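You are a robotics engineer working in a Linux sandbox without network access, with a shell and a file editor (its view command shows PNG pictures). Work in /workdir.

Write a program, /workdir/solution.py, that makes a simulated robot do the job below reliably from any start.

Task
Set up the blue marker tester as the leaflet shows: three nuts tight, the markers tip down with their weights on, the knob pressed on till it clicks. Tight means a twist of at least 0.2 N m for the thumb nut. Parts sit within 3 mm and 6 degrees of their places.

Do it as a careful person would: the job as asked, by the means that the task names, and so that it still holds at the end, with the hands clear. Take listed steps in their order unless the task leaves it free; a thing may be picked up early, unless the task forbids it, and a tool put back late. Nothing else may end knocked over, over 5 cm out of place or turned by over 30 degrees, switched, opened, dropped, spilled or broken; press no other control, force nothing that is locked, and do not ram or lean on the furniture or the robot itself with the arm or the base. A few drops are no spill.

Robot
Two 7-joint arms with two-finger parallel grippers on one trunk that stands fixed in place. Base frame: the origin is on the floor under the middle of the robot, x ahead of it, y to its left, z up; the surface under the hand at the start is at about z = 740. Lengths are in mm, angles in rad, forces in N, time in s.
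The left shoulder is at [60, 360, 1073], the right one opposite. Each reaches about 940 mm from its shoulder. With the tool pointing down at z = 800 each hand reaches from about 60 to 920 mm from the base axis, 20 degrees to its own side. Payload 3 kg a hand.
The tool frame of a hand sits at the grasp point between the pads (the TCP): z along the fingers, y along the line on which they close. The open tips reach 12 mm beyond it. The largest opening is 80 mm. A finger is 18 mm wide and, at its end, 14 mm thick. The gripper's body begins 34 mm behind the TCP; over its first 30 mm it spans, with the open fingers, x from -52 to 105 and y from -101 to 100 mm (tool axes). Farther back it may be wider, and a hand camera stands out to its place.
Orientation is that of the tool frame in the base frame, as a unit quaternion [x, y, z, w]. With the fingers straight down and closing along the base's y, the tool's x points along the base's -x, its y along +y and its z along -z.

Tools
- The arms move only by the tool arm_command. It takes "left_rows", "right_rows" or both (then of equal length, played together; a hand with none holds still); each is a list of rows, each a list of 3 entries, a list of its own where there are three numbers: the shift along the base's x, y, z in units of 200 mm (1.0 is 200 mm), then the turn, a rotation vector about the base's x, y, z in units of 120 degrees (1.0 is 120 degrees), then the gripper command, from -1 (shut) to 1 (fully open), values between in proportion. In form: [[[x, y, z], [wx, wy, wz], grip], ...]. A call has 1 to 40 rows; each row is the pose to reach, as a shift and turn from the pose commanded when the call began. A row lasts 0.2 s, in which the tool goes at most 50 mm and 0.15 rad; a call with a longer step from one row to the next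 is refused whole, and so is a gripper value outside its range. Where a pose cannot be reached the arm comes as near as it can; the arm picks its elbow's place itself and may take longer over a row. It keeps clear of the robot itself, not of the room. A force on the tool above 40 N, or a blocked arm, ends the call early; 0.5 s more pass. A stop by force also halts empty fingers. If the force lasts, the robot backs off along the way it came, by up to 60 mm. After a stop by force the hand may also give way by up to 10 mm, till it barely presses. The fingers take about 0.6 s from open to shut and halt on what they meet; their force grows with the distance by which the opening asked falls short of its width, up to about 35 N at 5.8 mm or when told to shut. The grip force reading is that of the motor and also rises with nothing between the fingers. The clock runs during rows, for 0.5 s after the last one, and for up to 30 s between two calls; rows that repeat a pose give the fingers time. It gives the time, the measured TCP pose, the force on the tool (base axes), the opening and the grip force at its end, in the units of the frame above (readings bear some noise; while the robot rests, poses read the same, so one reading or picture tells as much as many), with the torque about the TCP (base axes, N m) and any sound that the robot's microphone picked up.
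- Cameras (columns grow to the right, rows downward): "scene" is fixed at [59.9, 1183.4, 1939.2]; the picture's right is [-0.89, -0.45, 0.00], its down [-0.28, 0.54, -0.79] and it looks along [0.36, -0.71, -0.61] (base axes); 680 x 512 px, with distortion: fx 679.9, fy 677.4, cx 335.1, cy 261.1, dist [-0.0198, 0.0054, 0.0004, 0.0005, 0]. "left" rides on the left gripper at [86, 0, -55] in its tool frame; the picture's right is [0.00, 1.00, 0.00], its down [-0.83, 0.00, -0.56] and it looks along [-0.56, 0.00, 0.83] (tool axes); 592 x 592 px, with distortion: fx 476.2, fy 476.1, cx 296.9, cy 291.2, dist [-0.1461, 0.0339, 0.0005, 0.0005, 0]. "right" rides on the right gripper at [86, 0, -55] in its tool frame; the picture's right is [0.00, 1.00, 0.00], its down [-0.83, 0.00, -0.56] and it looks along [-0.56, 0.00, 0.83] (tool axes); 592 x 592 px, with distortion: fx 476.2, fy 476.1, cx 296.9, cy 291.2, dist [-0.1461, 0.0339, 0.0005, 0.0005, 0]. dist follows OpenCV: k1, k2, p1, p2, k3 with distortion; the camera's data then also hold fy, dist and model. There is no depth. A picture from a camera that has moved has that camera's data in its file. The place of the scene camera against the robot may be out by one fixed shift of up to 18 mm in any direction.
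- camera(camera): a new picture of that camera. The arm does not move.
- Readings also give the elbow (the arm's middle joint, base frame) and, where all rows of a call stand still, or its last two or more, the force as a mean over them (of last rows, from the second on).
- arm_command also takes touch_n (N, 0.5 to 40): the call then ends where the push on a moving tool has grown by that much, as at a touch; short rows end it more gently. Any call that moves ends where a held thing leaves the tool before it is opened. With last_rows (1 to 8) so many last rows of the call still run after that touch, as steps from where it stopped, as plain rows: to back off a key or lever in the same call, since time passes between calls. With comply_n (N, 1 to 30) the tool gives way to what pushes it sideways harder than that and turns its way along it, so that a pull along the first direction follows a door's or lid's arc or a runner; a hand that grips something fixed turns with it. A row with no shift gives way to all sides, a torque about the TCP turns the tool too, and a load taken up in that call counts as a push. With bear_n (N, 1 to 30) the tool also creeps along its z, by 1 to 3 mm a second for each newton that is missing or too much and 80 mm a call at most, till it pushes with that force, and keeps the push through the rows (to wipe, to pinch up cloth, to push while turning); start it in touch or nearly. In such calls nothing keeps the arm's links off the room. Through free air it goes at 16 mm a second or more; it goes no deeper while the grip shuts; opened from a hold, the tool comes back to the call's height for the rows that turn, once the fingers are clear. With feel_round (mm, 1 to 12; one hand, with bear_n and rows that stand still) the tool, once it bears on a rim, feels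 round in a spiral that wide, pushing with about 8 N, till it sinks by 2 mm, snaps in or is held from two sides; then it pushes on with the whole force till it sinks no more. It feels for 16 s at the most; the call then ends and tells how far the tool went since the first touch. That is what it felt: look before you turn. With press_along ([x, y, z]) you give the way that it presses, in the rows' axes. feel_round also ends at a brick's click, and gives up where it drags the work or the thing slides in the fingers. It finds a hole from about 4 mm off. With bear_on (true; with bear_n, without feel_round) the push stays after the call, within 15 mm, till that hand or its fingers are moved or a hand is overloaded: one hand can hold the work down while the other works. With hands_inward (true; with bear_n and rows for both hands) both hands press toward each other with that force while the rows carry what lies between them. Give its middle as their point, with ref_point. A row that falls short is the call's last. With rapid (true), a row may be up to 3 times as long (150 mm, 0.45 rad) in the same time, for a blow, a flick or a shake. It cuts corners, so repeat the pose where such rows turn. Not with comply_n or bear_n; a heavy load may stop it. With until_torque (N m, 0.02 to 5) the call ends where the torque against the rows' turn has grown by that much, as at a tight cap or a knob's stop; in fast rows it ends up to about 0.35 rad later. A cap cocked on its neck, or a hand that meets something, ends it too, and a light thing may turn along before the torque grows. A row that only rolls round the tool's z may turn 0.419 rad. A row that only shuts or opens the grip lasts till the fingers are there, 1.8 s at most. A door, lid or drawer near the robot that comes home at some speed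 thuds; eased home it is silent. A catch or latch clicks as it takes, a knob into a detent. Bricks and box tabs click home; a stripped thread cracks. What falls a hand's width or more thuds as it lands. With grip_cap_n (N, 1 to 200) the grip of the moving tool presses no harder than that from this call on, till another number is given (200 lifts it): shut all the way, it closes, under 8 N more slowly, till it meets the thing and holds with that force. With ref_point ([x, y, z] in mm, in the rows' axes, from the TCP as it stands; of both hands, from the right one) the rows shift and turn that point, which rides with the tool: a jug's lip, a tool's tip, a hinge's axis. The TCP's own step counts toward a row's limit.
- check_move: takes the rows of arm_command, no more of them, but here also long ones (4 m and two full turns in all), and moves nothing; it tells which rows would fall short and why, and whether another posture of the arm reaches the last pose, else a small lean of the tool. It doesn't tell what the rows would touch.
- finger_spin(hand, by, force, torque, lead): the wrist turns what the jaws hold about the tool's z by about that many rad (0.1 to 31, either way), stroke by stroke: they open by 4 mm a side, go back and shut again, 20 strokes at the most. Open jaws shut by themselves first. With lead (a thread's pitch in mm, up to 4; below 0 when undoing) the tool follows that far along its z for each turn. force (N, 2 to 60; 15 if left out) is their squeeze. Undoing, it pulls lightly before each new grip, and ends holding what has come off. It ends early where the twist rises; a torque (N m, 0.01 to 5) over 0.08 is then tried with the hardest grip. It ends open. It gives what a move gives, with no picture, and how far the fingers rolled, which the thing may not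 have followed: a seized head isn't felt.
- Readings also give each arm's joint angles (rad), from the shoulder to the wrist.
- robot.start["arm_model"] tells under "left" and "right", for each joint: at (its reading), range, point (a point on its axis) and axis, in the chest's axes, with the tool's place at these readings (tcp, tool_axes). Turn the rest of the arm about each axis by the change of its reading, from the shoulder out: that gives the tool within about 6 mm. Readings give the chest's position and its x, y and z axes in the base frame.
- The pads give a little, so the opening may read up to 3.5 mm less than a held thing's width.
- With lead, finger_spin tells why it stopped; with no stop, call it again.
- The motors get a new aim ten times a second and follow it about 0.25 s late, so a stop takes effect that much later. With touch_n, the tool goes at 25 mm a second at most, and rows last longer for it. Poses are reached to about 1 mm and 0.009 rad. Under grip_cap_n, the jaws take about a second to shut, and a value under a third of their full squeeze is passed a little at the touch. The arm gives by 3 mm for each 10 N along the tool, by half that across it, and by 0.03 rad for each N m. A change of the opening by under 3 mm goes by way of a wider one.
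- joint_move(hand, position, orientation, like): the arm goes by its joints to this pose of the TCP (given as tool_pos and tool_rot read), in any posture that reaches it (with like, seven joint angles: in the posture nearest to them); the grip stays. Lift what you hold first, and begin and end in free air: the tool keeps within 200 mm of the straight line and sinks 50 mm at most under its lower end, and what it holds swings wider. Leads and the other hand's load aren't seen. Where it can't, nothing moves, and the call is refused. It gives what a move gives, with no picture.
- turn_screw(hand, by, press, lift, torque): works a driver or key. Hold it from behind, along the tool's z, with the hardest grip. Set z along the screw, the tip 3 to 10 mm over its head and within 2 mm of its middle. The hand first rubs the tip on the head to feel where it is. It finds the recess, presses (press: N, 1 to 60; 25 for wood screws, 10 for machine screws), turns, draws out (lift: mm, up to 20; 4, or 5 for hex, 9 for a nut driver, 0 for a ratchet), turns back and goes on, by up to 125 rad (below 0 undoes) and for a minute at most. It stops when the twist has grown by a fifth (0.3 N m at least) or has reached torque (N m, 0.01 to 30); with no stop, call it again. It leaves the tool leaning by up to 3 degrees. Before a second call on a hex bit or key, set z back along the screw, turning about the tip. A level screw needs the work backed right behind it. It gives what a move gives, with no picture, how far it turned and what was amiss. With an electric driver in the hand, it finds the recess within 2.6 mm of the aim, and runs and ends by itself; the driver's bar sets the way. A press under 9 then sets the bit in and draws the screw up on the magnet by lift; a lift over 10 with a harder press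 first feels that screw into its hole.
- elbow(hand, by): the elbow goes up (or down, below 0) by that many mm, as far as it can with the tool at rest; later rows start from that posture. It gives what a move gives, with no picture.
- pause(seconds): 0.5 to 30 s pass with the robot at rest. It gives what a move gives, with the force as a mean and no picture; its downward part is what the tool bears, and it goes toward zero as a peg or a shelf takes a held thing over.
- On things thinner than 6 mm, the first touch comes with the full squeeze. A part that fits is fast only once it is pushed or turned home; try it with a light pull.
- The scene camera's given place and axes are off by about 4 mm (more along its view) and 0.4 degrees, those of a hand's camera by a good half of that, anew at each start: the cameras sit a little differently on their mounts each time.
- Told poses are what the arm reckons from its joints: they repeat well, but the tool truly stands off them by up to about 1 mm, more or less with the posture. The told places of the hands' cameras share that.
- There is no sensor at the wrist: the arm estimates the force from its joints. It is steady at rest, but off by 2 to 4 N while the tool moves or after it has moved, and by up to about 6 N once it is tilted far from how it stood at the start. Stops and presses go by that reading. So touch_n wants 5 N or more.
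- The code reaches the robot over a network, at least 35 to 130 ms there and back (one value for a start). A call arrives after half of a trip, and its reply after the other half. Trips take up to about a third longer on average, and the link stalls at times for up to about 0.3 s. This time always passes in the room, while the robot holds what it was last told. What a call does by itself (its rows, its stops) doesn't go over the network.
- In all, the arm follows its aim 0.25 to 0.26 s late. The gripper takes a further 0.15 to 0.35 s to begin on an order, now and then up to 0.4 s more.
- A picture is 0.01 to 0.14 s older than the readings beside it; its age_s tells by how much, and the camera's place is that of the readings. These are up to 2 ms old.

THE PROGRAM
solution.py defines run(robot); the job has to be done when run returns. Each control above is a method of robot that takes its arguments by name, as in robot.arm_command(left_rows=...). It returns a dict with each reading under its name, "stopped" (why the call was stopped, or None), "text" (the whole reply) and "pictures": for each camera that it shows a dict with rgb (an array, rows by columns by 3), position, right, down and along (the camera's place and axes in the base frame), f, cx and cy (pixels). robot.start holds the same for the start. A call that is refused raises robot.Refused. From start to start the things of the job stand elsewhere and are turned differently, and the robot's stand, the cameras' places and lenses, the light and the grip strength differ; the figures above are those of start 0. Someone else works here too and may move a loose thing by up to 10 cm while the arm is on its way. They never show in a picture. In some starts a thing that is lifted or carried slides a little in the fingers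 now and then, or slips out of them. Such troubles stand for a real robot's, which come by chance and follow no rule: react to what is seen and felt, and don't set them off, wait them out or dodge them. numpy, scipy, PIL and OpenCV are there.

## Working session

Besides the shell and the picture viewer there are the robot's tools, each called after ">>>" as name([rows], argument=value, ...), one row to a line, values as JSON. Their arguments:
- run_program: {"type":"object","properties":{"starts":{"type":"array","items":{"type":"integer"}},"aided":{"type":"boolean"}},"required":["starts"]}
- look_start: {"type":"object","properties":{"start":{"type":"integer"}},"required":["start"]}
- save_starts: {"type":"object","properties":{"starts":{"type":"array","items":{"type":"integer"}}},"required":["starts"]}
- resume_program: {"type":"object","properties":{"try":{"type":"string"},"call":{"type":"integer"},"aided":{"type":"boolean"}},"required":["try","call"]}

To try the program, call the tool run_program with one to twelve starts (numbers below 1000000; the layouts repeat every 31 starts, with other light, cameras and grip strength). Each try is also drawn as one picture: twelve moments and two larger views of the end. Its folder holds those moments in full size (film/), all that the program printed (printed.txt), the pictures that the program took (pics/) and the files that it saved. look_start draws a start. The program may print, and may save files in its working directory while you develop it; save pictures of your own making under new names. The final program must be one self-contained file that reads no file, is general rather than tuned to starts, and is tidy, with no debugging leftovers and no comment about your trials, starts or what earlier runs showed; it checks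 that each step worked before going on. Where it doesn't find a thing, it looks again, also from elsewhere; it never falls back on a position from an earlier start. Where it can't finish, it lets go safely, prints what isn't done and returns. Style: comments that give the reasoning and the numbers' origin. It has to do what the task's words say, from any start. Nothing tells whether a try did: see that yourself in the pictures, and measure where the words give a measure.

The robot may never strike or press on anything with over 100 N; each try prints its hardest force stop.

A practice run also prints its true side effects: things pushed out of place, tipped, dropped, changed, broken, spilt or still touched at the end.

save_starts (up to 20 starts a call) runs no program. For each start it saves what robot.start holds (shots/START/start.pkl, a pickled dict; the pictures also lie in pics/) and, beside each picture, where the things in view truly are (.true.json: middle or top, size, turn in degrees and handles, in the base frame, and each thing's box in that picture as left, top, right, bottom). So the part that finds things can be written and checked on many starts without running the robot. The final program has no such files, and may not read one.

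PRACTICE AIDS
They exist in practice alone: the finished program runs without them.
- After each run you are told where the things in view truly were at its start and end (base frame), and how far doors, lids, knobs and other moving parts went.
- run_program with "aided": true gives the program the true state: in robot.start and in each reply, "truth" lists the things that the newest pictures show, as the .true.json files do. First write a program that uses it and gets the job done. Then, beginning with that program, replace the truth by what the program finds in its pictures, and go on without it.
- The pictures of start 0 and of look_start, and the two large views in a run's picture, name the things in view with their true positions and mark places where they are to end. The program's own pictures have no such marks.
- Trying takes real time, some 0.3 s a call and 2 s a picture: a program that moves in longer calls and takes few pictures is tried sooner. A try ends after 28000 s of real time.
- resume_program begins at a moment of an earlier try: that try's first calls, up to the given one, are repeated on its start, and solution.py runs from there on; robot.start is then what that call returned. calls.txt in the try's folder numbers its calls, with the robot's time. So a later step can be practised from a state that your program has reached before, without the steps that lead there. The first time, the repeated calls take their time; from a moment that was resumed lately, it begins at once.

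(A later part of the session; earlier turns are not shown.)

```bash
cd /workdir && cat src/s7_arm.py src/s8_scene.py
```

```text
# ---------------------------------------------------------------- the arms

ROW_SHIFT, ROW_TURN = 45, 0.14  # mm and radians per row, a little under the robot's limits
ROW_ROLL = 0.4                  # the same for a row that only rolls about the fingers
SLOW_ROLL = 0.065               # at this pace the torque reads true to 0.05 N m
TOUCH = 8                       # N; the force reading is off by up to 4 N in motion
ALOFT = 1060                    # a height at which a hand is clear of everything


class Trouble(Exception):
    """Something didn't go as planned; the scene has to be looked at again."""


class Hands:
    """The two arms and their latest readings."""

    def __init__(self, robot):
        self.robot, self.readings = robot, robot.start
        self.clicked = False
        self.arms = {side: Arm(self, side) for side in SIDES}

    def drive(self, paths, **options):
        """Plays rows of (pose, opening) for one arm or both. Gives the reason of a stop, or None."""
        origins = {arm: arm.pose for arm in paths}
        length = max(map(len, paths.values()))
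        for first in range(0, length, 40):
            rows = {}
            for arm, path in paths.items():
                origin = origins[arm]
                piece = (path + path[-1:] * length)[first:min(first + 40, length)]
                rows[arm.side + '_rows'] = [[((pose.p - origin.p) / 200).tolist(),
                                             (turn_vector(pose.R @ origin.R.T) / np.radians(120)).tolist(),
                                             float(opening) / 40 - 1] for pose, opening in piece]
                origins[arm], arm.opening = piece[-1]
            try:
                self.readings = self.robot.arm_command(**rows, **options)
            except self.robot.Refused as refusal:
                raise Trouble(f'a move was refused: {refusal}') from None
            self.clicked |= bool(re.search('heard:.*(snap|click)', self.readings['text']))
            if self.readings['stopped']:
                return self.readings['stopped']
        return None

    def use(self, side, room):
        """One arm works at a time; the other waits well to its own side."""
        for arm in self.arms.values():
            if arm.side != side:
                arm.park(room)
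        return self.arms[side]


class Arm:
    def __init__(self, hands, side):
        self.hands, self.side = hands, side
        self.opening = self.width           # as last told
        self.mount, self.cast = None, None  # of its camera, once they are measured
        self.thing, self.held = None, None  # what it holds, and that thing's pose in the tool frame
        self.source = None                  # where it took that thing from

    def reading(self, name):
        return self.hands.readings[f'{self.side}_{name}']

    @property
    def pose(self):
        return Pose(self.reading('tool_pos'), Rotation.from_quat(self.reading('tool_rot')).as_matrix())

    @property
    def width(self):
        return self.reading('grip_width')

    @property
    def load(self):
        """The pose of what it holds."""
        return self.pose @ self.held

    def carrying(self, pose):
        """The tool pose that gives this pose to what it holds."""
        return pose @ self.held.inverse()

    def leg(self, start, end, step=ROW_SHIFT, opening=None):
        """The rows of a straight move."""
        length, angle = sweep(self.side, start, end)
        count = int(max(length / step, angle / ROW_TURN)) + 1
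        return [(Pose(p, R), self.opening if opening is None else opening)
                for p, R in zip(*between(self.side, start, end, np.arange(1, count + 1) / count))]

    def play(self, rows, **options):
        """Plays rows; only a stop that the options ask for is no trouble."""
        stop = self.hands.drive({self: rows}, **options)
        if self.thing and ('left the tool' in (stop or '') or not self.grips(self.thing.kind)):
            name, self.thing = self.thing.kind.name, None
            raise Trouble(f'the {name} slipped out of the {self.side} hand')
        if stop and (not options or 'passed its limit' in stop):
            raise Trouble(f'the {self.side} arm met something: {stop}')
        return stop

    def grips(self, kind):
        """The pads give, so the opening reads up to 3.5 mm less than what they hold."""
        return kind.width - 4.5 < self.width < kind.width + 3

    def move(self, end, step=20):
        rows = self.leg(self.pose, end, step)
        self.play(rows + rows[-1:])

    def feel(self, *corners, force=TOUCH):
        """Goes slowly from corner to corner, and tells whether it met something on the way."""
        rows = [row for start, end in zip(corners, corners[1:]) for row in self.leg(start, end, 5)]
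        return bool(self.play(rows + rows[-1:], touch_n=force))

    def regrip_rows(self, start, angle):
        """The rows that let go of a nut, roll back by the angle and grip it again."""
        wide = NUT.width + RELEASE
        back = roll_rows(start, angle, wide, ROW_ROLL)
        return [(start, wide), *back, (back[-1][0], 0)]

    def run_down(self, angle, strokes):
        """Turns a nut down the free part of its thread."""
        down = roll_rows(self.pose, -angle, 0, ROW_ROLL)
        self.play((down + down[-1:] + self.regrip_rows(down[-1][0], angle)) * strokes)

    def twist(self, angle, torque):
        """One stroke on a nut, slow enough for the torque to read true. Tells whether it met the torque."""
        start = self.pose
        met = self.play(roll_rows(start, -angle, 0, SLOW_ROLL), until_torque=torque)
        self.play(self.regrip_rows(self.pose, sweep(self.side, start, self.pose)[1]))
        return bool(met)

    def set_fingers(self, opening):
        self.play([(self.pose, opening)])

    def let_go(self):
        """Opens the fingers a little, and draws them off along their own line."""
        self.thing = None
        self.set_fingers(min(self.width + RELEASE + 1, 80))
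        self.move(self.pose.shifted(20 * approach(self.pose.R)), 8)

    def travel(self, room, end, opening=None):
        """Up, across and down. The arm lags, so it rests for a row or two at each corner."""
        start = self.pose
        widths = sorted([self.width, self.width if opening is None else opening])
        load = self.held(self.thing.kind.shape.skin(4)) if self.thing else None
        first, second = route(room, self.side, start, end, *widths, load)
        up = self.leg(start, first, 20) if first.p[2] > start.p[2] + 0.5 else []
        across = self.leg(first, second, opening=opening)
        down = self.leg(second, end, 20, opening) if second.p[2] > end.p[2] + 0.5 else []
        self.play(up + up[-1:] + across + across[-1:] + across[-1:] * bool(down) + down + down[-1:])
        length, angle = sweep(self.side, self.pose, end)
        if length > 8 or angle > 0.08:
            raise Trouble(f'the {self.side} arm fell short of its aim by {length:.0f} mm')

    def land(self, room, end, beyond=0):
        """Comes down to a pose, by touch wherever the hand is within 6 mm of something. Gives the mm that it fell short."""
        near = room.sinking(self.side, end.p[None], end.R[None], self.width, self.width)[0, 2]
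        above = end.shifted(18 * approach(end.R))
        top = above.shifted(max(10, near - 12) * UP)
        self.travel(room, top)
        self.feel(top, above, end.shifted(-beyond * UP))
        return self.pose.p[2] - end.p[2]

    def park(self, room):
        place = Pose([400, 480 * SIDES[self.side], ALOFT], DOWN)
        if np.linalg.norm(self.pose.p - place.p) > 20:
            self.travel(room, place)

    def picture(self):
        return self.hands.robot.camera(camera=self.side)['pictures'][self.side], self.pose, self.width

    def view(self, picture, tool, width, *blind):
        return View(picture, tool @ self.mount, self.cast, [*map(tool, finger_hulls(width)), *blind])

    def look(self):
        return self.view(*self.picture())

    def look_past_load(self):
        """Takes a picture, and corrects from it how the part sits between the pads: they fix it across, but
        it may have slid down or swung between them. Gives the view of what lies beyond."""
        kind, shot = self.thing.kind, self.picture()
        across = self.pose.R[:, 1]
        axes = np.array([unit(np.cross(across, UP)), across, approach(self.pose.R)]).T
        views = [self.view(*shot).closer(self.load.p, kind.size + 20, 2.5)]
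        fits = [fit(kind.shape, self.load, views, [1, 0.15, 0.8, 0.4, 0.8, 0.4], WIDE, axes=axes)]
        for slide, swung in itertools.product((0, 5, 10), (0, -9, 9)):
            start = self.pose.shifted(-slide * UP) @ Pose(R=turn([0, np.radians(swung), 0])) @ self.held
            pose, score = fit(kind.shape, start, views, [1, 0.15, 2, 0.4, 3, 0.4], WIDE, axes=axes)
            # One view confuses slide and swing a little, so a fit that has moved must be clearly better.
            fits.append((pose, score - 0.06 - 0.005 * slide))
        pose, score = max(fits, key=lambda found: found[1])
        if score > SEEN:
            self.held = self.pose.inverse() @ pose
        return self.view(*shot, self.load(kind.shape.skin(4)))


def roll_rows(start, angle, opening, step):
    """The rows of a turn about the vertical. Only a hand that stands straight may roll faster than it turns."""
    axis, step = (-start.axis, step) if start.tilt > 178.5 else (UP, min(step, ROW_TURN))
    return [(Pose(start.p, turn(a * axis) @ start.R), opening) for a in np.linspace(0, angle, int(abs(angle) / step) + 2)[1:]]


def looking_from(side, eye, yaw, pitch):
    """The tool pose that puts the camera at eye, or as near to it as the arm reaches."""
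    R = about_z(yaw) @ turn([0, np.radians(pitch), 0]) @ DOWN
    pose = Pose(eye - R @ NOMINAL_MOUNT.p, R)
    while stretch(side, pose.p, pose.R) > 705:
        pose = pose.shifted(5 * unit(shoulder(side) - pose.p) * [1, 1, 0])
    return pose


# ---------------------------------------------------------------- the scene

MOVABLE = MARKER, PILLAR, DISC, BAR, *SMALL_KINDS  # those that are the most trouble to move come first
DEAR = 14  # the price of a move above which it is better to set the part down elsewhere first


class Scene:
    """What is known about the things on the table, and what can be done with them."""

    def __init__(self):
        self.things, self.ghosts, self.ground, self.tester = [], [], BARE_TABLE, None

    def without(self, *gone):
        return [thing for thing in self.things if thing not in gone]

    def relief(self, *gone):
        return Relief(self.ground, self.without(*gone))

    def room(self, *gone):
        return Room(self.relief(*gone))

    def loose(self, *kinds):
        return [thing for thing in self.things if thing.kind in kinds and not thing.fitted]

    def missing(self, *kinds):
        return [kind for kind in kinds for _ in range(kind.count - sum(thing.kind is kind for thing in self.things))]

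    def goal(self, step):
        return self.tester.pose @ Pose([*step.at, step.seat])

    # ---- seeing

    def take_stock(self, views):
        """Keeps what still lies where it lay, and looks for the rest: the large things by their
        footprints, pillars and markers on the board, and then all that is left anywhere."""
        first = not self.tester
        if first:
            self.tester = Thing(TESTER, find_flat(TESTER, views, *blue_maps(views), range(-45, 45, 5))[0], fitted=True)
            self.things = [self.tester]
        else:
            steady(views, [self.tester, *self.loose(BOARD)], self.relief())
        for thing in self.loose(BOARD, *MOVABLE):
            pose = self.find_again(thing, views)
            if not pose:
                self.things.remove(thing)
            elif not agree(thing.kind, pose, thing.pose, 2):
                thing.pose = pose
        covered, bare = mat_maps(views)
        for kind in self.missing(BOARD, DISC, BAR):
            self.find_large(kind, views, covered, bare)
        if first:
            steady(views, self.things, self.relief())
            for thing in self.things:
                thing.pose = fit(thing.kind.shape, thing.pose, views, FLAT, cover=self.relief(thing))[0]
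            self.ground = foreign_ground(covered, bare, self.relief(), self.tester.pose)
        self.find_racked(views)
        self.things += find_parts(views, self.things, self.ground, self.missing(*SMALL_KINDS, PILLAR, MARKER), self.ghosts)
        self.name_colours(views)

    def find_large(self, kind, views, covered, bare):
        known = self.relief()
        free = known.heights == TABLE
        yaws = {BOARD: range(-180, 180, 4), DISC: [0], BAR: range(0, 180, 4)}[kind]
        pose, score = find_flat(kind, views, covered * free, np.maximum(bare, 0.7 * ~free).astype(np.float32), yaws, known)
        if score > SEEN:
            self.things.append(Thing(kind, pose))

    def find_racked(self, views):
        for board in self.loose(BOARD):
            places = [Thing(PILLAR, board.pose @ Pose([*at, 35])) for at in PILLAR_PEGS]
            places += [Thing(MARKER, board.pose @ Pose([*at, 70])) for at in RACK_HOLES]
            vacant = [thing for thing in places if all(
                np.linalg.norm(thing.pose.p - other.pose.p) > 14 for other in self.loose(thing.kind))]
            for thing, (pose, score) in sorted(((thing, self.refit(thing, views)) for thing in vacant), key=lambda entry: -entry[1][1]):
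                if score > SEEN and self.missing(thing.kind):
                    self.things.append(Thing(thing.kind, pose))

    def name_colours(self, views):
        """There is one marker of each colour; those without a name get the names that suit them best."""
        markers = [marker for marker in self.loose(MARKER) if not marker.colour]
        shares = [colour_shares(views, marker.pose, self.relief(marker)) for marker in markers]
        names = itertools.permutations({'black', 'blue', 'red'} - {thing.colour for thing in self.things}, len(markers))
        for marker, name in zip(markers, max(names, key=lambda order: sum(map(dict.get, shares, order)))):
            marker.colour = name

    def refit(self, thing, views):
        """The fit of a thing from the pose that it should have, and its score."""
        kind, cover = thing.kind, self.relief(thing)
        if thing.lodged:
            doubt = [1, 1, 3, 2, 2, 0.5]
        else:
            doubt = [3, 3, 0, *[2 * (kind in (PILLAR, MARKER) and thing.pose.tilt < 20)] * 2, 3]
        # Of a tall part the upper end is what shows, and what matters.
        focus = thing.pose([0, 0, max(kind.top - 20, 0) * (thing.pose.tilt < 20) * kind.turned])
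        near = best_views(views, focus, cover) if len(views) > 2 and kind.turned else views
        density = 1.4 if len(views) > 2 else 2.2
        return fit(kind.shape, thing.pose, [view.closer(thing.pose.p, kind.size + 20, density) for view in near],
                   doubt, (12, *WIDE), cover)

    def find_again(self, thing, views):
        """Where the views show a thing that was known before, or None if it isn't there."""
        if thing.lodged or thing.kind.size > 30:
            pose, score = self.refit(thing, views)
            return pose if score > SEEN else None
        site = Site(views, thing.pose.p, self.without(thing), self.relief(thing), thing.kind.size + 22)
        worth, pose = site.identify(thing.kind, 9, thing.pose) if site.views else (0, None)
        return pose if worth > LIKELY else None

    def drift(self, view, *gone):
        """The arm's reckoning is off by up to 1 mm, by its posture. This gives the shift from the map to
        where the tester and the parts that sit snugly on it are for the arm as it stands."""
        anchors = [thing for thing in self.things if thing.fitted and thing.kind in (TESTER, KNOB, DISC, NUT, PILLAR)]
        centre = self.tester.pose.p
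        return fit(Group(anchors, centre), Pose(centre), [view], [1.2, 1.2, 0.5, 0, 0, 0.2], (12, *WIDE),
                   self.relief(*gone))[0] @ Pose(-centre)

    def sight(self, step, view, held):
        """A step's goal, and the middle of the mouth that leads to it, as this view shows them."""
        drift = self.drift(view, held)
        mouth = self.tester.pose([*step.at, step.mouth])
        mate = min((thing for thing in self.things if thing.fitted and thing.kind is step.mate),
                   key=lambda thing: np.linalg.norm(thing.pose.p - mouth))
        play = 2 if step.mate is MARKER else 0.8
        seen = fit(mate.kind.shape, drift @ mate.pose, [view.closer(drift(mouth), 24, 2.5)], [play, play, 0.2, 0, 0, 0],
                   WIDE, self.relief(mate, held))[0]
        mouth = seen(mate.pose.inverse()(mouth))
        goal = drift @ self.goal(step)
        # A pin of the tester is its own place. A marker leans within its play, and a weight that is
        # steered all the way against that lean tips it over to the other side.
        follow = {TESTER: 1, MARKER: 0.5}.get(step.mate, 0)
        return goal.shifted((mouth - goal.p) * [follow, follow, 0]), mouth

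    # ---- planning

    def parts_for(self, step):
        """Those nearest to the tester come first, since it grows round them."""
        return sorted((thing for thing in self.loose(step.kind) if thing.colour == step.colour),
                      key=lambda thing: np.linalg.norm((thing.pose.p - self.tester.pose.p)[:2]))

    def riders(self, thing):
        """The parts that lie or lean on a thing."""
        top = grown(Relief(BARE_TABLE, [thing]).heights, 1.5)
        found = []
        for other in self.loose(*MOVABLE):
            points = other.skin()
            below = top[cell_of(points)]
            aloft = leans(other.pose) or points[:, 2].min() > TABLE + 3
            if aloft and other.pose.p[2] > thing.pose.p[2] - 3 * (not leans(thing.pose)) and other is not thing and np.any(
                    (below > TABLE) & (np.abs(points[:, 2] - below) < 2.5)):
                found.append(other)
        return found

    def choose(self, step):
        """A part for the step and the plan that takes it straight to its place; None for what there isn't."""
        offers = []
        for thing in self.parts_for(step):
            rests = seated_at(step.kind, self.goal(step).shifted(step.left_over * UP), step.depth + 30)
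            plan = None if self.riders(thing) else plan_move(self.room(thing), thing, rests)
            if plan and (plan.price < DEAR or thing.moves):
                return thing, plan
            aside = self.plan_aside(thing)
            if plan and not (aside and aside.price + 8 < plan.price):
                offers.append((plan.price, thing, plan))
            else:
                offers.append((aside.price + 8 if aside else 99, thing, None))
        return min(offers, key=lambda offer: offer[0])[1:] if offers else (None, None)

    def plan_aside(self, thing, *gone):
        """The plan that sets a thing down on a bare place, were those others gone."""
        if any(rider not in gone for rider in self.riders(thing)):
            return None
        room, goal = self.room(thing, *gone), self.tester.pose.p
        return plan_move(room, thing, on_table(room, thing, free_spots(self.relief(thing), thing.kind, thing.pose.p, goal), goal))

    def neighbours(self, thing):
        return [other for kind in MOVABLE for other in self.loose(kind) if other is not thing
                and np.linalg.norm(other.pose.p - thing.pose.p) < other.kind.size + 130]

    def next_aside(self, thing, waiting=()):
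        """What has to be set aside next so that this thing can be, with its plan; None if there is no way."""
        plan = self.plan_aside(thing)
        if plan and plan.price < 2 * DEAR:
            return thing, plan
        gone = [other for other in self.neighbours(thing) if other not in waiting]
        freest = self.plan_aside(thing, *gone) if len(waiting) < 3 else None
        for other in list(gone) if freest else ():
            trial = self.plan_aside(thing, *(rest for rest in gone if rest is not other))
            if trial and trial.price < max(1.5 * DEAR, freest.price + 4):
                gone.remove(other)
        for other in gone[::-1] if freest else ():
            found = self.next_aside(other, (*waiting, thing))
            if found:
                return found
        return (thing, plan) if plan else None

    def urgent(self, steps):
        """Goes through the steps in thought, and gives the parts that had better be set aside at once:
        they won't go straight to their places, and will be harder to get at when they are due."""
        future, found = copy.copy(self), []
        for step in steps:
            thing, plan = future.choose(step)
            if thing and not plan:
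                now, then = self.plan_aside(thing), future.plan_aside(thing)
                if now and (not then or now.price + 1 < then.price) or not future.plan_aside(thing, *future.neighbours(thing)):
                    found.append(thing)
            future.things = future.without(thing) + [Thing(step.kind, self.goal(step), fitted=True)]
        return found


def leans(pose):
    return abs(pose.tilt - 90 * round(pose.tilt / 90)) > 4


def change(kind, old, new):
    """The least motion that takes a part from one pose to another that looks the same as new."""
    if kind.turned:
        R = swing(old.axis, new.axis * (-1 if kind.two_ended and new.axis @ old.axis < 0 else 1))
    else:
        R = min((new.R @ about_z(a) @ old.R.T for a in (0, 180)), key=lambda R: -np.trace(R))
    return Pose(new.p, R) @ Pose(-old.p)


def agree(kind, one, other, mm, degrees=10):
    return (np.linalg.norm(one.p - other.p) < mm
            and np.degrees(np.linalg.norm(turn_vector(change(kind, one, other).R))) < degrees)
```

```bash
cd /workdir && cat src/s9_job.py foot.py build.sh
```

```text
# ---------------------------------------------------------------- the job

# The survey: where the left and the right camera go, from the tester's middle, and the hands' yaw and
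# pitch. From 400 mm over the mat each place is seen twice or more; the last two stops look straight
# down into the gap behind the tester.
SURVEY = (((-270, 400), (-270, 20), 0, 18), ((-270, 200), (-270, -200), 0, 18),
          ((-90, 170), (-70, -220), 0, 15), ((-70, 400), (-90, 20), 0, 15),
          ((110, 380), (110, 20), 180, 34), ((110, 170), (110, -190), 180, 34))
SURVEY_SHIFTS = (0, 0), (-25, -50), (20, 50), (-40, 20), (10, -90)  # so that no survey repeats the last
HOVER = 18      # mm over a mouth from which the camera sees past the held part
TIGHT = 0.2     # N m, as the task asks
NEARLY_OFF = 2.3  # mm: the 3 that are allowed, less what the pictures may err
MOST_FAILURES = 6  # of one step


class Job:
    def __init__(self, robot):
        self.hands, self.scene, self.steps = Hands(robot), Scene(), leaflet()
        self.surveys, self.exact = 0, False

    @property
    def undone(self):
        return [step for step in self.steps if not step.thing]

    def work(self):
        """Whatever goes wrong, the answer is the same: empty the hands, look at everything again, go on."""
        while self.undone and self.undone[0].failures < MOST_FAILURES:
            try:
                self.survey()
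                for thing in self.scene.urgent(self.undone):
                    self.get_out(thing)
                for step in self.undone:
                    self.perform(step)
                self.exact = self.inspect()
            except Trouble as trouble:
                print(f'Looking again: {trouble}.')
                for step in self.undone[:1]:
                    step.failures += 1
                self.empty_hands()

    def empty_hands(self):
        """Puts back what is held where it came from, and lifts both hands clear."""
        for arm in self.hands.arms.values():
            with contextlib.suppress(Trouble):
                if arm.thing:
                    thing, room = arm.thing, self.scene.room(arm.thing)
                    arm.land(room, arm.carrying(arm.source), beyond=2)
                    thing.pose, thing.lodged = arm.load, False
            with contextlib.suppress(Trouble):
                if arm.pose.p[2] < ALOFT - 60:
                    arm.let_go()
            with contextlib.suppress(Trouble):
                arm.park(self.scene.room())

    # ---- looking

    def rough_centre(self):
        """The tester is the one large blue thing in the first pictures."""
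        if self.scene.tester:
            return self.scene.tester.pose.p[:2]
        views = [View(picture, Pose(picture['position'], np.array([picture[axis] for axis in ('right', 'down', 'along')]).T),
                      colour_cast([picture])) for picture in self.hands.robot.start['pictures'].values()]
        return footprint_matches(TESTER, *blue_maps(views), range(-45, 45, 5))[0].p[:2]

    def survey(self):
        centre = self.rough_centre() + SURVEY_SHIFTS[self.surveys % len(SURVEY_SHIFTS)]
        self.surveys += 1
        shots = {arm: [] for arm in self.hands.arms.values()}
        for *places, yaw, pitch in SURVEY:
            paths = {arm: arm.leg(arm.pose, looking_from(arm.side, np.r_[centre + at, TABLE + 400], yaw, pitch), opening=80)
                     for arm, at in zip(shots, places)}
            stop = self.hands.drive({arm: rows + rows[-1:] * 2 for arm, rows in paths.items()})
            if stop:
                raise Trouble(f'an arm met something: {stop}')
            for arm in shots:
                shots[arm].append(arm.picture())
        for arm in shots:
            if not arm.mount:
                pictures = [picture for picture, _, _ in shots[arm]]
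                arm.mount, arm.cast = true_mount(pictures[:3], arm.width)[0], colour_cast(pictures)
        self.scene.take_stock([arm.view(*shot) for arm in shots for shot in shots[arm]])

    def examine(self, arm, thing, tool, opening):
        """Looks at a thing from close by, and gives its pose or None. If it isn't as expected, or
        leans on something, a second picture from another side decides."""
        scene, views = self.scene, []
        room, relief = scene.room(), scene.relief(thing)
        top = thing.pose.p + max(thing.skin(4)[:, 2].max() - thing.pose.p[2] - 20, 0) * UP
        while len(views) < 2:
            arm.travel(room, vantage(room, relief, arm.side, tool, opening, top, views), opening)
            views.append(arm.look())
            seen = scene.find_again(thing, views)
            if seen and agree(thing.kind, seen, thing.pose, 4) and not leans(seen):
                break
        return seen

    def lose(self, thing):
        self.scene.things.remove(thing)
        self.scene.ghosts.append(thing)
        return Trouble(f'the {thing.kind.name} is not where it was')

    def look_at_weights(self):
        """Two views from opposite sides, so that the camera's errors cancel, each trued to the tester."""
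        scene, centre = self.scene, self.scene.goal(self.steps[-2]).p
        room, views = scene.room(), []
        arm = self.hands.use(nearer_side(centre), room)
        for yaw in 180, 0:
            arm.travel(room, vantage(room, scene.relief(), arm.side, Pose(centre + 90 * UP, about_z(yaw) @ DOWN), 60, centre), 60)
            views.append(arm.look())
            views[-1].camera = scene.drift(views[-1]).inverse() @ views[-1].camera
        return views

    def inspect(self):
        """The plays of bar, bush and marker add up at the weights, and if these sit right, so does all
        that is under them. One that is nearly 3 mm off is shifted. Tells whether all are within that."""
        for tries_left in 3, 2, 1, 0:
            views, worst = self.look_at_weights(), 0
            for step in self.steps[-3:]:
                thing, goal = step.thing, self.scene.goal(step)
                thing.fitted, step.thing = False, None
                seen, score = self.scene.refit(thing, views)
                if score < SEEN or abs(seen.p[2] - goal.p[2]) > 3:
                    raise Trouble(f'{step.title} is not on its marker')
                off = (seen.p - goal.p) * [1, 1, 0]
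                worst = max(worst, np.linalg.norm(off))
                if np.linalg.norm(off) > NEARLY_OFF and tries_left:
                    self.nudge(thing, -off)
                thing.pose, thing.fitted, step.thing = goal, True, thing
            if worst <= NEARLY_OFF:
                break
        return worst < 3

    # ---- moving parts

    def take(self, thing, plan, lift=18):
        """Grips a thing and gives the arm; gives None if it lies otherwise than the plan has it."""
        scene, kind = self.scene, thing.kind
        arm = self.hands.use(plan.side, scene.room())
        seen = self.examine(arm, thing, plan.pick, plan.opening)
        if not seen:
            # A part that a new survey has found again at a doubtful place is tried by touch.
            if not haunted(scene.ghosts, kind, thing.pose):
                raise self.lose(thing)
            seen = thing.pose
        moved, same = change(kind, thing.pose, seen), agree(kind, seen, thing.pose, 6)
        thing.pose, pick, room = seen, moved @ plan.pick, scene.room(thing)
        if not same or room.sinking(arm.side, pick.p[None], pick.R[None], kind.width, plan.opening)[0, 0] > 0.5:
            return None
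        barred, thing.barred = thing.barred, (*thing.barred, (plan.side, plan.grasp.pitch))
        arm.travel(scene.room(), pick.shifted(18 * approach(pick.R) + 10 * UP), plan.opening)
        if arm.land(room, pick) > 3:
            raise Trouble(f'the fingers met something at the {kind.name}')
        arm.set_fingers(0)
        if not arm.grips(kind):
            raise self.lose(thing)
        # The pads centre the part between them and square it up.
        arm.thing, arm.source, thing.barred = thing, moved @ plan.source, barred
        arm.held = Pose(arm.pose.inverse()(seen.p) * [1, 0, 1], plan.grasp.tool.R.T)
        arm.move(arm.pose.shifted(lift * approach(pick.R)), 8)
        return arm

    def nudge(self, thing, shift):
        """Lifts a fitted part by 2 mm, and sets it down again that far aside."""
        plan = plan_move(self.scene.room(thing), thing, seated_at(thing.kind, thing.pose, 20))
        if arm := plan and self.take(thing, plan, lift=2):
            arm.move(arm.carrying(arm.source).shifted(shift + 2 * UP), 5)
            arm.feel(arm.pose, arm.pose.shifted(-5 * UP))
            arm.let_go()

    def set_aside(self, thing, plan):
        arm = self.take(thing, plan)
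        if not arm:
            return
        if arm.land(self.scene.room(thing), arm.carrying(plan.target), beyond=3) > 12:
            raise Trouble(f'the place meant for the {thing.kind.name} is taken')
        pose, release = arm.load, arm.pose
        axis = unit(pose.axis * [1, 1, 0]) if pose.tilt > 45 else UP
        height = TABLE + (underside(thing.kind, axis) if thing.kind.turned else -thing.kind.bottom)
        thing.pose = Pose(pose.p, swing(pose.axis, axis) @ pose.R).at_height(height)
        thing.lodged, thing.barred, thing.moves = False, (), thing.moves + 1
        arm.let_go()
        seen = self.examine(arm, thing, release, arm.opening)
        if not seen:
            raise self.lose(thing)
        thing.pose = seen

    def make_way(self, thing):
        """Sets aside the thing, or the next one that is in its way."""
        found = self.scene.next_aside(thing)
        if not found:
            thing.barred = ()
            raise Trouble(f'no way to get at the {thing.kind.name}')
        self.set_aside(*found)

    def get_out(self, thing):
        moves = thing.moves
        for _ in range(10):
            if thing.moves == moves:
                self.make_way(thing)

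    def fetch(self, step):
        """Gets the step's part into a hand, in a grasp with which it can be fitted."""
        for _ in range(14):
            thing, plan = self.scene.choose(step)
            if not thing:
                raise Trouble(f'no {step.kind.name} is to be seen')
            if not plan:
                self.make_way(thing)
            elif arm := self.take(thing, plan):
                return arm, plan
        raise Trouble(f'no grasp suits the {step.kind.name}')

    # ---- fitting parts

    def perform(self, step):
        goal = self.scene.goal(step)
        thing = next((thing for thing in self.parts_for_goal(step)), None)
        if not thing:
            arm, plan = self.fetch(step)
            thing = arm.thing
            self.insert(arm, step, arm.carrying(plan.target))
            self.check(arm, step, thing, step.left_over)
        if step.kind is NUT:
            self.check(self.tighten(step, thing), step, thing, 0)
        thing.pose, thing.fitted, step.thing = goal, True, thing
        print(f'Fitted {step.title}.')

    def parts_for_goal(self, step):
        """After trouble, the part may be at its place already."""
        for thing in self.scene.parts_for(step):
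            off = thing.pose.p - self.scene.goal(step).p
            if np.hypot(*off[:2]) < 3 and -3 < off[2] < step.left_over + 2.5 and (self.hands.clicked or step.kind is not KNOB):
                yield thing

    def aim(self, arm, step, room):
        """From the hover, gives the tool poses that have the part upright at the mouth and at the goal."""
        for _ in range(3):
            goal, mouth = self.scene.sight(step, arm.look_past_load(), arm.thing)
            upright = change(step.kind, arm.load, goal) @ arm.load
            entry = arm.carrying(Pose(mouth - step.kind.bottom * UP, upright.R))
            length, angle = sweep(arm.side, arm.pose, entry.shifted(HOVER * UP))
            if length < 5 and angle < 0.05:
                break
            arm.travel(room, entry.shifted(HOVER * UP))
        return entry, arm.carrying(upright).shifted(step.left_over * UP)

    def insert(self, arm, step, place):
        """Lowers the part by touch. Once it is 5 mm in, it is steered to its place on the tester: parts with
        play would else add their errors up. If it stops short, the hand feels round for the way in."""
        thing, room = arm.thing, self.scene.room(arm.thing)
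        arm.travel(room, place.shifted((step.depth - step.left_over + HOVER) * UP))
        for attempt in range(3):
            entry, home = self.aim(arm, step, room)
            thing.pose, thing.lodged = self.scene.goal(step).shifted(step.left_over * UP), True
            arm.move(entry.shifted(4 * UP), 8)
            inside = entry.shifted(-min(5, step.depth - step.left_over) * UP)
            # Each call starts from the measured pose, so a halt just short of home takes out the arm's error.
            halt = home.shifted(3 * UP)
            if inside.p[2] < halt.p[2] + 5:
                arm.feel(arm.pose, inside, home, home.shifted(-4 * UP), force=TOUCH + 6 * (step.kind is KNOB))
            elif not arm.feel(arm.pose, inside, halt):
                arm.feel(arm.pose, halt, home.shifted(-4 * UP))
            if self.short(arm, step, home) and attempt:
                arm.play([(arm.pose, 0)] * 2, bear_n=12 + 10 * (step.kind is KNOB), feel_round=4, press_along=[0, 0, -1])
                arm.feel(arm.pose, arm.pose.at_height(home.p[2] - 4))
            if not self.short(arm, step, home):
                return arm.let_go()
            arm.move(entry.shifted(HOVER * UP), 8)
        raise Trouble(f"{step.title} doesn't go home")

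    def short(self, arm, step, home):
        if step.kind is KNOB:
            return not self.hands.clicked
        return arm.pose.p[2] - home.p[2] > (1.8 if step.kind is NUT else 3)

    def check(self, arm, step, thing, height):
        """Looks whether the part, now let go, sits where it should."""
        goal = thing.pose = self.scene.goal(step).shifted(height * UP)
        seen = self.examine(arm, thing, arm.pose.shifted(-20 * UP), arm.opening)
        if not seen:
            raise self.lose(thing)
        if not agree(step.kind, seen, goal, 4, 6):
            thing.pose = seen
            raise Trouble(f"{step.title} doesn't sit right")

    def tighten(self, step, nut):
        """Turns a nut down stroke by stroke, within the angle in which the hand has room."""
        side, start, degrees = plan_strokes(self.scene.room(nut), self.scene.goal(step))
        if not degrees:
            raise Trouble(f'no room to turn {step.title}')
        arm, wide = self.hands.use(side, self.scene.room()), NUT.width + RELEASE
        seen = self.examine(arm, nut, start, wide)
        if not seen:
            raise self.lose(nut)
        start = start.shifted((seen.p - self.scene.goal(step).p) * [1, 1, 0])
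        arm.travel(self.scene.room(), start.shifted(28 * UP), wide)
        if arm.land(self.scene.room(nut), start) > 3:
            raise Trouble(f'the fingers met something at {step.title}')
        arm.set_fingers(0)
        if not arm.grips(NUT):
            raise Trouble(f'{step.title} is not on its thread')
        # All but the last tenth of a turn of the thread runs free.
        stroke, free = np.radians(degrees), 2 * np.pi * (step.left_over / PITCH - 0.1)
        if seen.p[2] > self.scene.goal(step).p[2] + step.left_over / 2:
            strokes = int(free / stroke) + 1
            arm.run_down(free / strokes, strokes)
        # The torque that is asked must be met twice, since one reading may be wrong. Two more strokes
        # then add a margin, as far as the pads hold.
        met = 0
        for _ in range(int(free / min(stroke, np.pi / 2)) + 4):
            met += arm.twist(min(stroke, np.pi / 2), TIGHT)
            if met == 2:
                for _ in range(2):
                    arm.twist(min(stroke, 1.1), TIGHT + 0.15)
                arm.let_go()
                return arm
        raise Trouble(f"{step.title} doesn't get tight")


def run(robot):
    job = Job(robot)
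    try:
        job.work()
    finally:
        job.empty_hands()
        if job.undone:
            print('Not done: ' + ', '.join(step.title for step in job.undone) + '.')
        else:
            print('The tester is set up.' if job.exact else 'All is fitted, but a weight may be over 3 mm off its place.')


# ================================================================ DEV FOOTER
import pickle, time, traceback
np.set_printoptions(precision=1, suppress=True, linewidth=220)
LOG = open('log.txt', 'w')
SHOTS, STATE = [], dict(truth=None, job=None, calls=0, tag='', pics=0)
TRUE = {'ring': 'thrust ring', 'nut': 'thumb nut', 'bush': 'guide bush', 'weight': 'load weight', 'knob': 'knob', 'disc': 'test disc',
        'bar': 'bridge bar', 'marker': 'test marker', 'pillar': 'pillar', 'board': 'board', 'tester': 'tester'}
def log(*a):
    job = STATE['job']
    print(f"[{job.hands.readings['time'] if job else 0:6.1f} c{STATE['calls']}]", *a, file=LOG, flush=True)
def fp(p): return 'None' if p is None else f'{p.p} T{p.tilt:.1f}'
def vs_truth(kind, pose):
    ts = [t for t in STATE['truth'] or [] if TRUE[kind.name] in t['name']]
    if pose is None or not ts: return ''
    t = min(ts, key=lambda t: np.linalg.norm(pose.p - t['centre']))
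    return f" err {pose.p - t['centre']} trueT{t['tilt']}" if np.linalg.norm(pose.p - t['centre']) < 30 else ' (no truth)'
class Spy:
    def __init__(s, robot): s.r, s.start, s.Refused = robot, robot.start, robot.Refused
    def camera(s, **k):
        r = s.r.camera(**k); STATE['calls'] += 1; STATE['truth'] = r.get('truth'); return r
    def __getattr__(s, name):
        def call(**k):
            STATE['calls'] += 1
            r = getattr(s.r, name)(**k)
            h = 'left' if 'left_rows' in k or k.get('hand') == 'left' else 'right'
            extra = [l[:160] for l in r['text'].split('\n') if not l.startswith(('left_', 'right_', 'chest', 'time', 'right joints', 'left joints', 'truth', 'stopped in', 'stops so'))]
            opts = {a: b for a, b in k.items() if 'rows' not in a}
            print(f"      . {r['time']} c{STATE['calls']} {h[0]} n{len(k.get(h + '_rows', []))} {opts or ''} p{r[h + '_tool_pos']} F{r[h + '_contact_force']} T{r[h + '_torque']} w{r[h + '_grip_width']} g{r[h + '_finger_force']:.0f} e{r[h + '_elbow'][2]:.0f}",
                  (r['stopped'] or '')[:110], extra or '', file=LOG, flush=True)
            return r
        return call
def wrap(owner, name, after=None, before=None):
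    get = (lambda: owner[name]) if isinstance(owner, dict) else (lambda: getattr(owner, name))
    f = get()
    def g(*a, **k):
        if before: before(*a, **k)
        t = time.process_time(); r = f(*a, **k)
        if after: log(f'{name}:', after(r, *a, **k), f'({time.process_time() - t:.1f}s)')
        return r
    owner.__setitem__(name, g) if isinstance(owner, dict) else setattr(owner, name, g)
def pack(things): return [(t.kind.name, t.pose.p, t.pose.R, t.colour, t.lodged, t.fitted) for t in things]
def keep(r, arm):
    job = STATE['job']
    SHOTS.append(dict(hand=arm.side, pic={**r[0], 'rgb': cv2.imencode('.png', r[0]['rgb'])[1]}, tool=(r[1].p, r[1].R), width=r[2], truth=STATE['truth'], call=STATE['calls'],
                      things=pack(job.scene.things), held=arm.thing and (job.scene.things.index(arm.thing), arm.held.p, arm.held.R),
                      step=job.steps.index(job.undone[0]) if job.undone else 18))
    return f'#{len(SHOTS) - 1}'
def plan_text(p): return 'None' if not p else f'{p.side} price {p.price:.1f} pitch {p.grasp.pitch} at {p.grasp.tool.p} open {p.opening:.0f} pick {p.pick.p} lean {180 - p.pick.tilt:.0f} yaw {p.pick.yaw + 180:.0f} place {p.place.p} lean {180 - p.place.tilt:.0f} yaw {p.place.yaw + 180:.0f}'
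wrap(Arm, 'picture', keep)
wrap(Scene, 'take_stock', lambda r, s, v: ''.join(f'\n    {t.colour}{t.kind.name} {fp(t.pose)}' for t in s.things if not t.fitted or t is s.tester) + f'\n    missing {[k.name for k in s.missing(*MOVABLE)]}')
wrap(Scene, 'urgent', lambda r, s, st: [f'{t.kind.name} {fp(t.pose)}' for t in r])
wrap(Scene, 'refit', lambda r, s, t, v: f'{t.kind.name} {fp(r[0])} score {r[1]:.2f}')
wrap(Scene, 'drift', lambda r, s, *a: f'{r(s.tester.pose.p) - s.tester.pose.p} yaw {r.yaw:.2f}')
wrap(Scene, 'sight', lambda r, s, st, *a: f'goal {r[0].p} mouth {r[1]}')
wrap(Arm, 'look_past_load', lambda r, a: f'held {a.held.p} load {fp(a.load)}' + vs_truth(a.thing.kind, a.load), lambda a: log('   before: held', a.held.p, fp(a.load)))
wrap(Job, 'examine', lambda r, j, a, t, *x: f'{t.kind.name} was {fp(t.pose)} seen {fp(r)}' + vs_truth(t.kind, r))
wrap(Job, 'take', None, lambda j, t, p, **k: log('TAKE', t.colour + t.kind.name, fp(t.pose), plan_text(p)))
wrap(Job, 'nudge', None, lambda j, t, s: print('NUDGE', s))
wrap(Job, 'set_aside', None, lambda j, t, p: log('ASIDE', t.kind.name))
wrap(Job, 'perform', None, lambda j, s: log('STEP', s.title))
wrap(Job, 'short', lambda r, j, a, s, h: f'{r} {a.pose.p - h.p}')
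wrap(globals(), 'plan_strokes', lambda r, *a: f'{r[0]} {fp(r[1])} {r[2]}')
wrap(globals(), 'true_mount', lambda r, *a: f'{r[0].p} {r[1]:.2f}')
_init = Job.__init__
def _new(j, robot): _init(j, robot); STATE['job'] = j
Job.__init__ = _new
_print, _run = print, run
def print(*a, **k):
    if 'file' in k: return _print(*a, **k)
    log('PRINT', *a)
    if not str(a[0]).startswith('Fitted'): _print(f"t{STATE['job'].hands.readings['time']:.0f} c{STATE['calls']}", *[str(x)[:200] for x in a])
def run(robot):
    try:
        _run(Spy(robot))
    except Exception:
        _print(traceback.format_exc()[-1500:]); log(traceback.format_exc())
    job = STATE['job']
    pickle.dump(dict(shots=SHOTS, ground=cv2.imencode('.png', (job.scene.ground - TABLE).astype(np.uint16))[1],
                     cams={s: (a.mount.p, a.mount.R, a.cast) for s, a in job.hands.arms.items() if a.mount}), open('shots.pkl', 'wb'))
#!/bin/sh
# ./build.sh -> with the logging footer; ./build.sh final -> without
cd /workdir
cat src/s*.py > solution.py
[ "$1" = final ] || cat foot.py >> solution.py
python -c "import ast;ast.parse(open('/workdir/solution.py').read())" && wc -l solution.py
```

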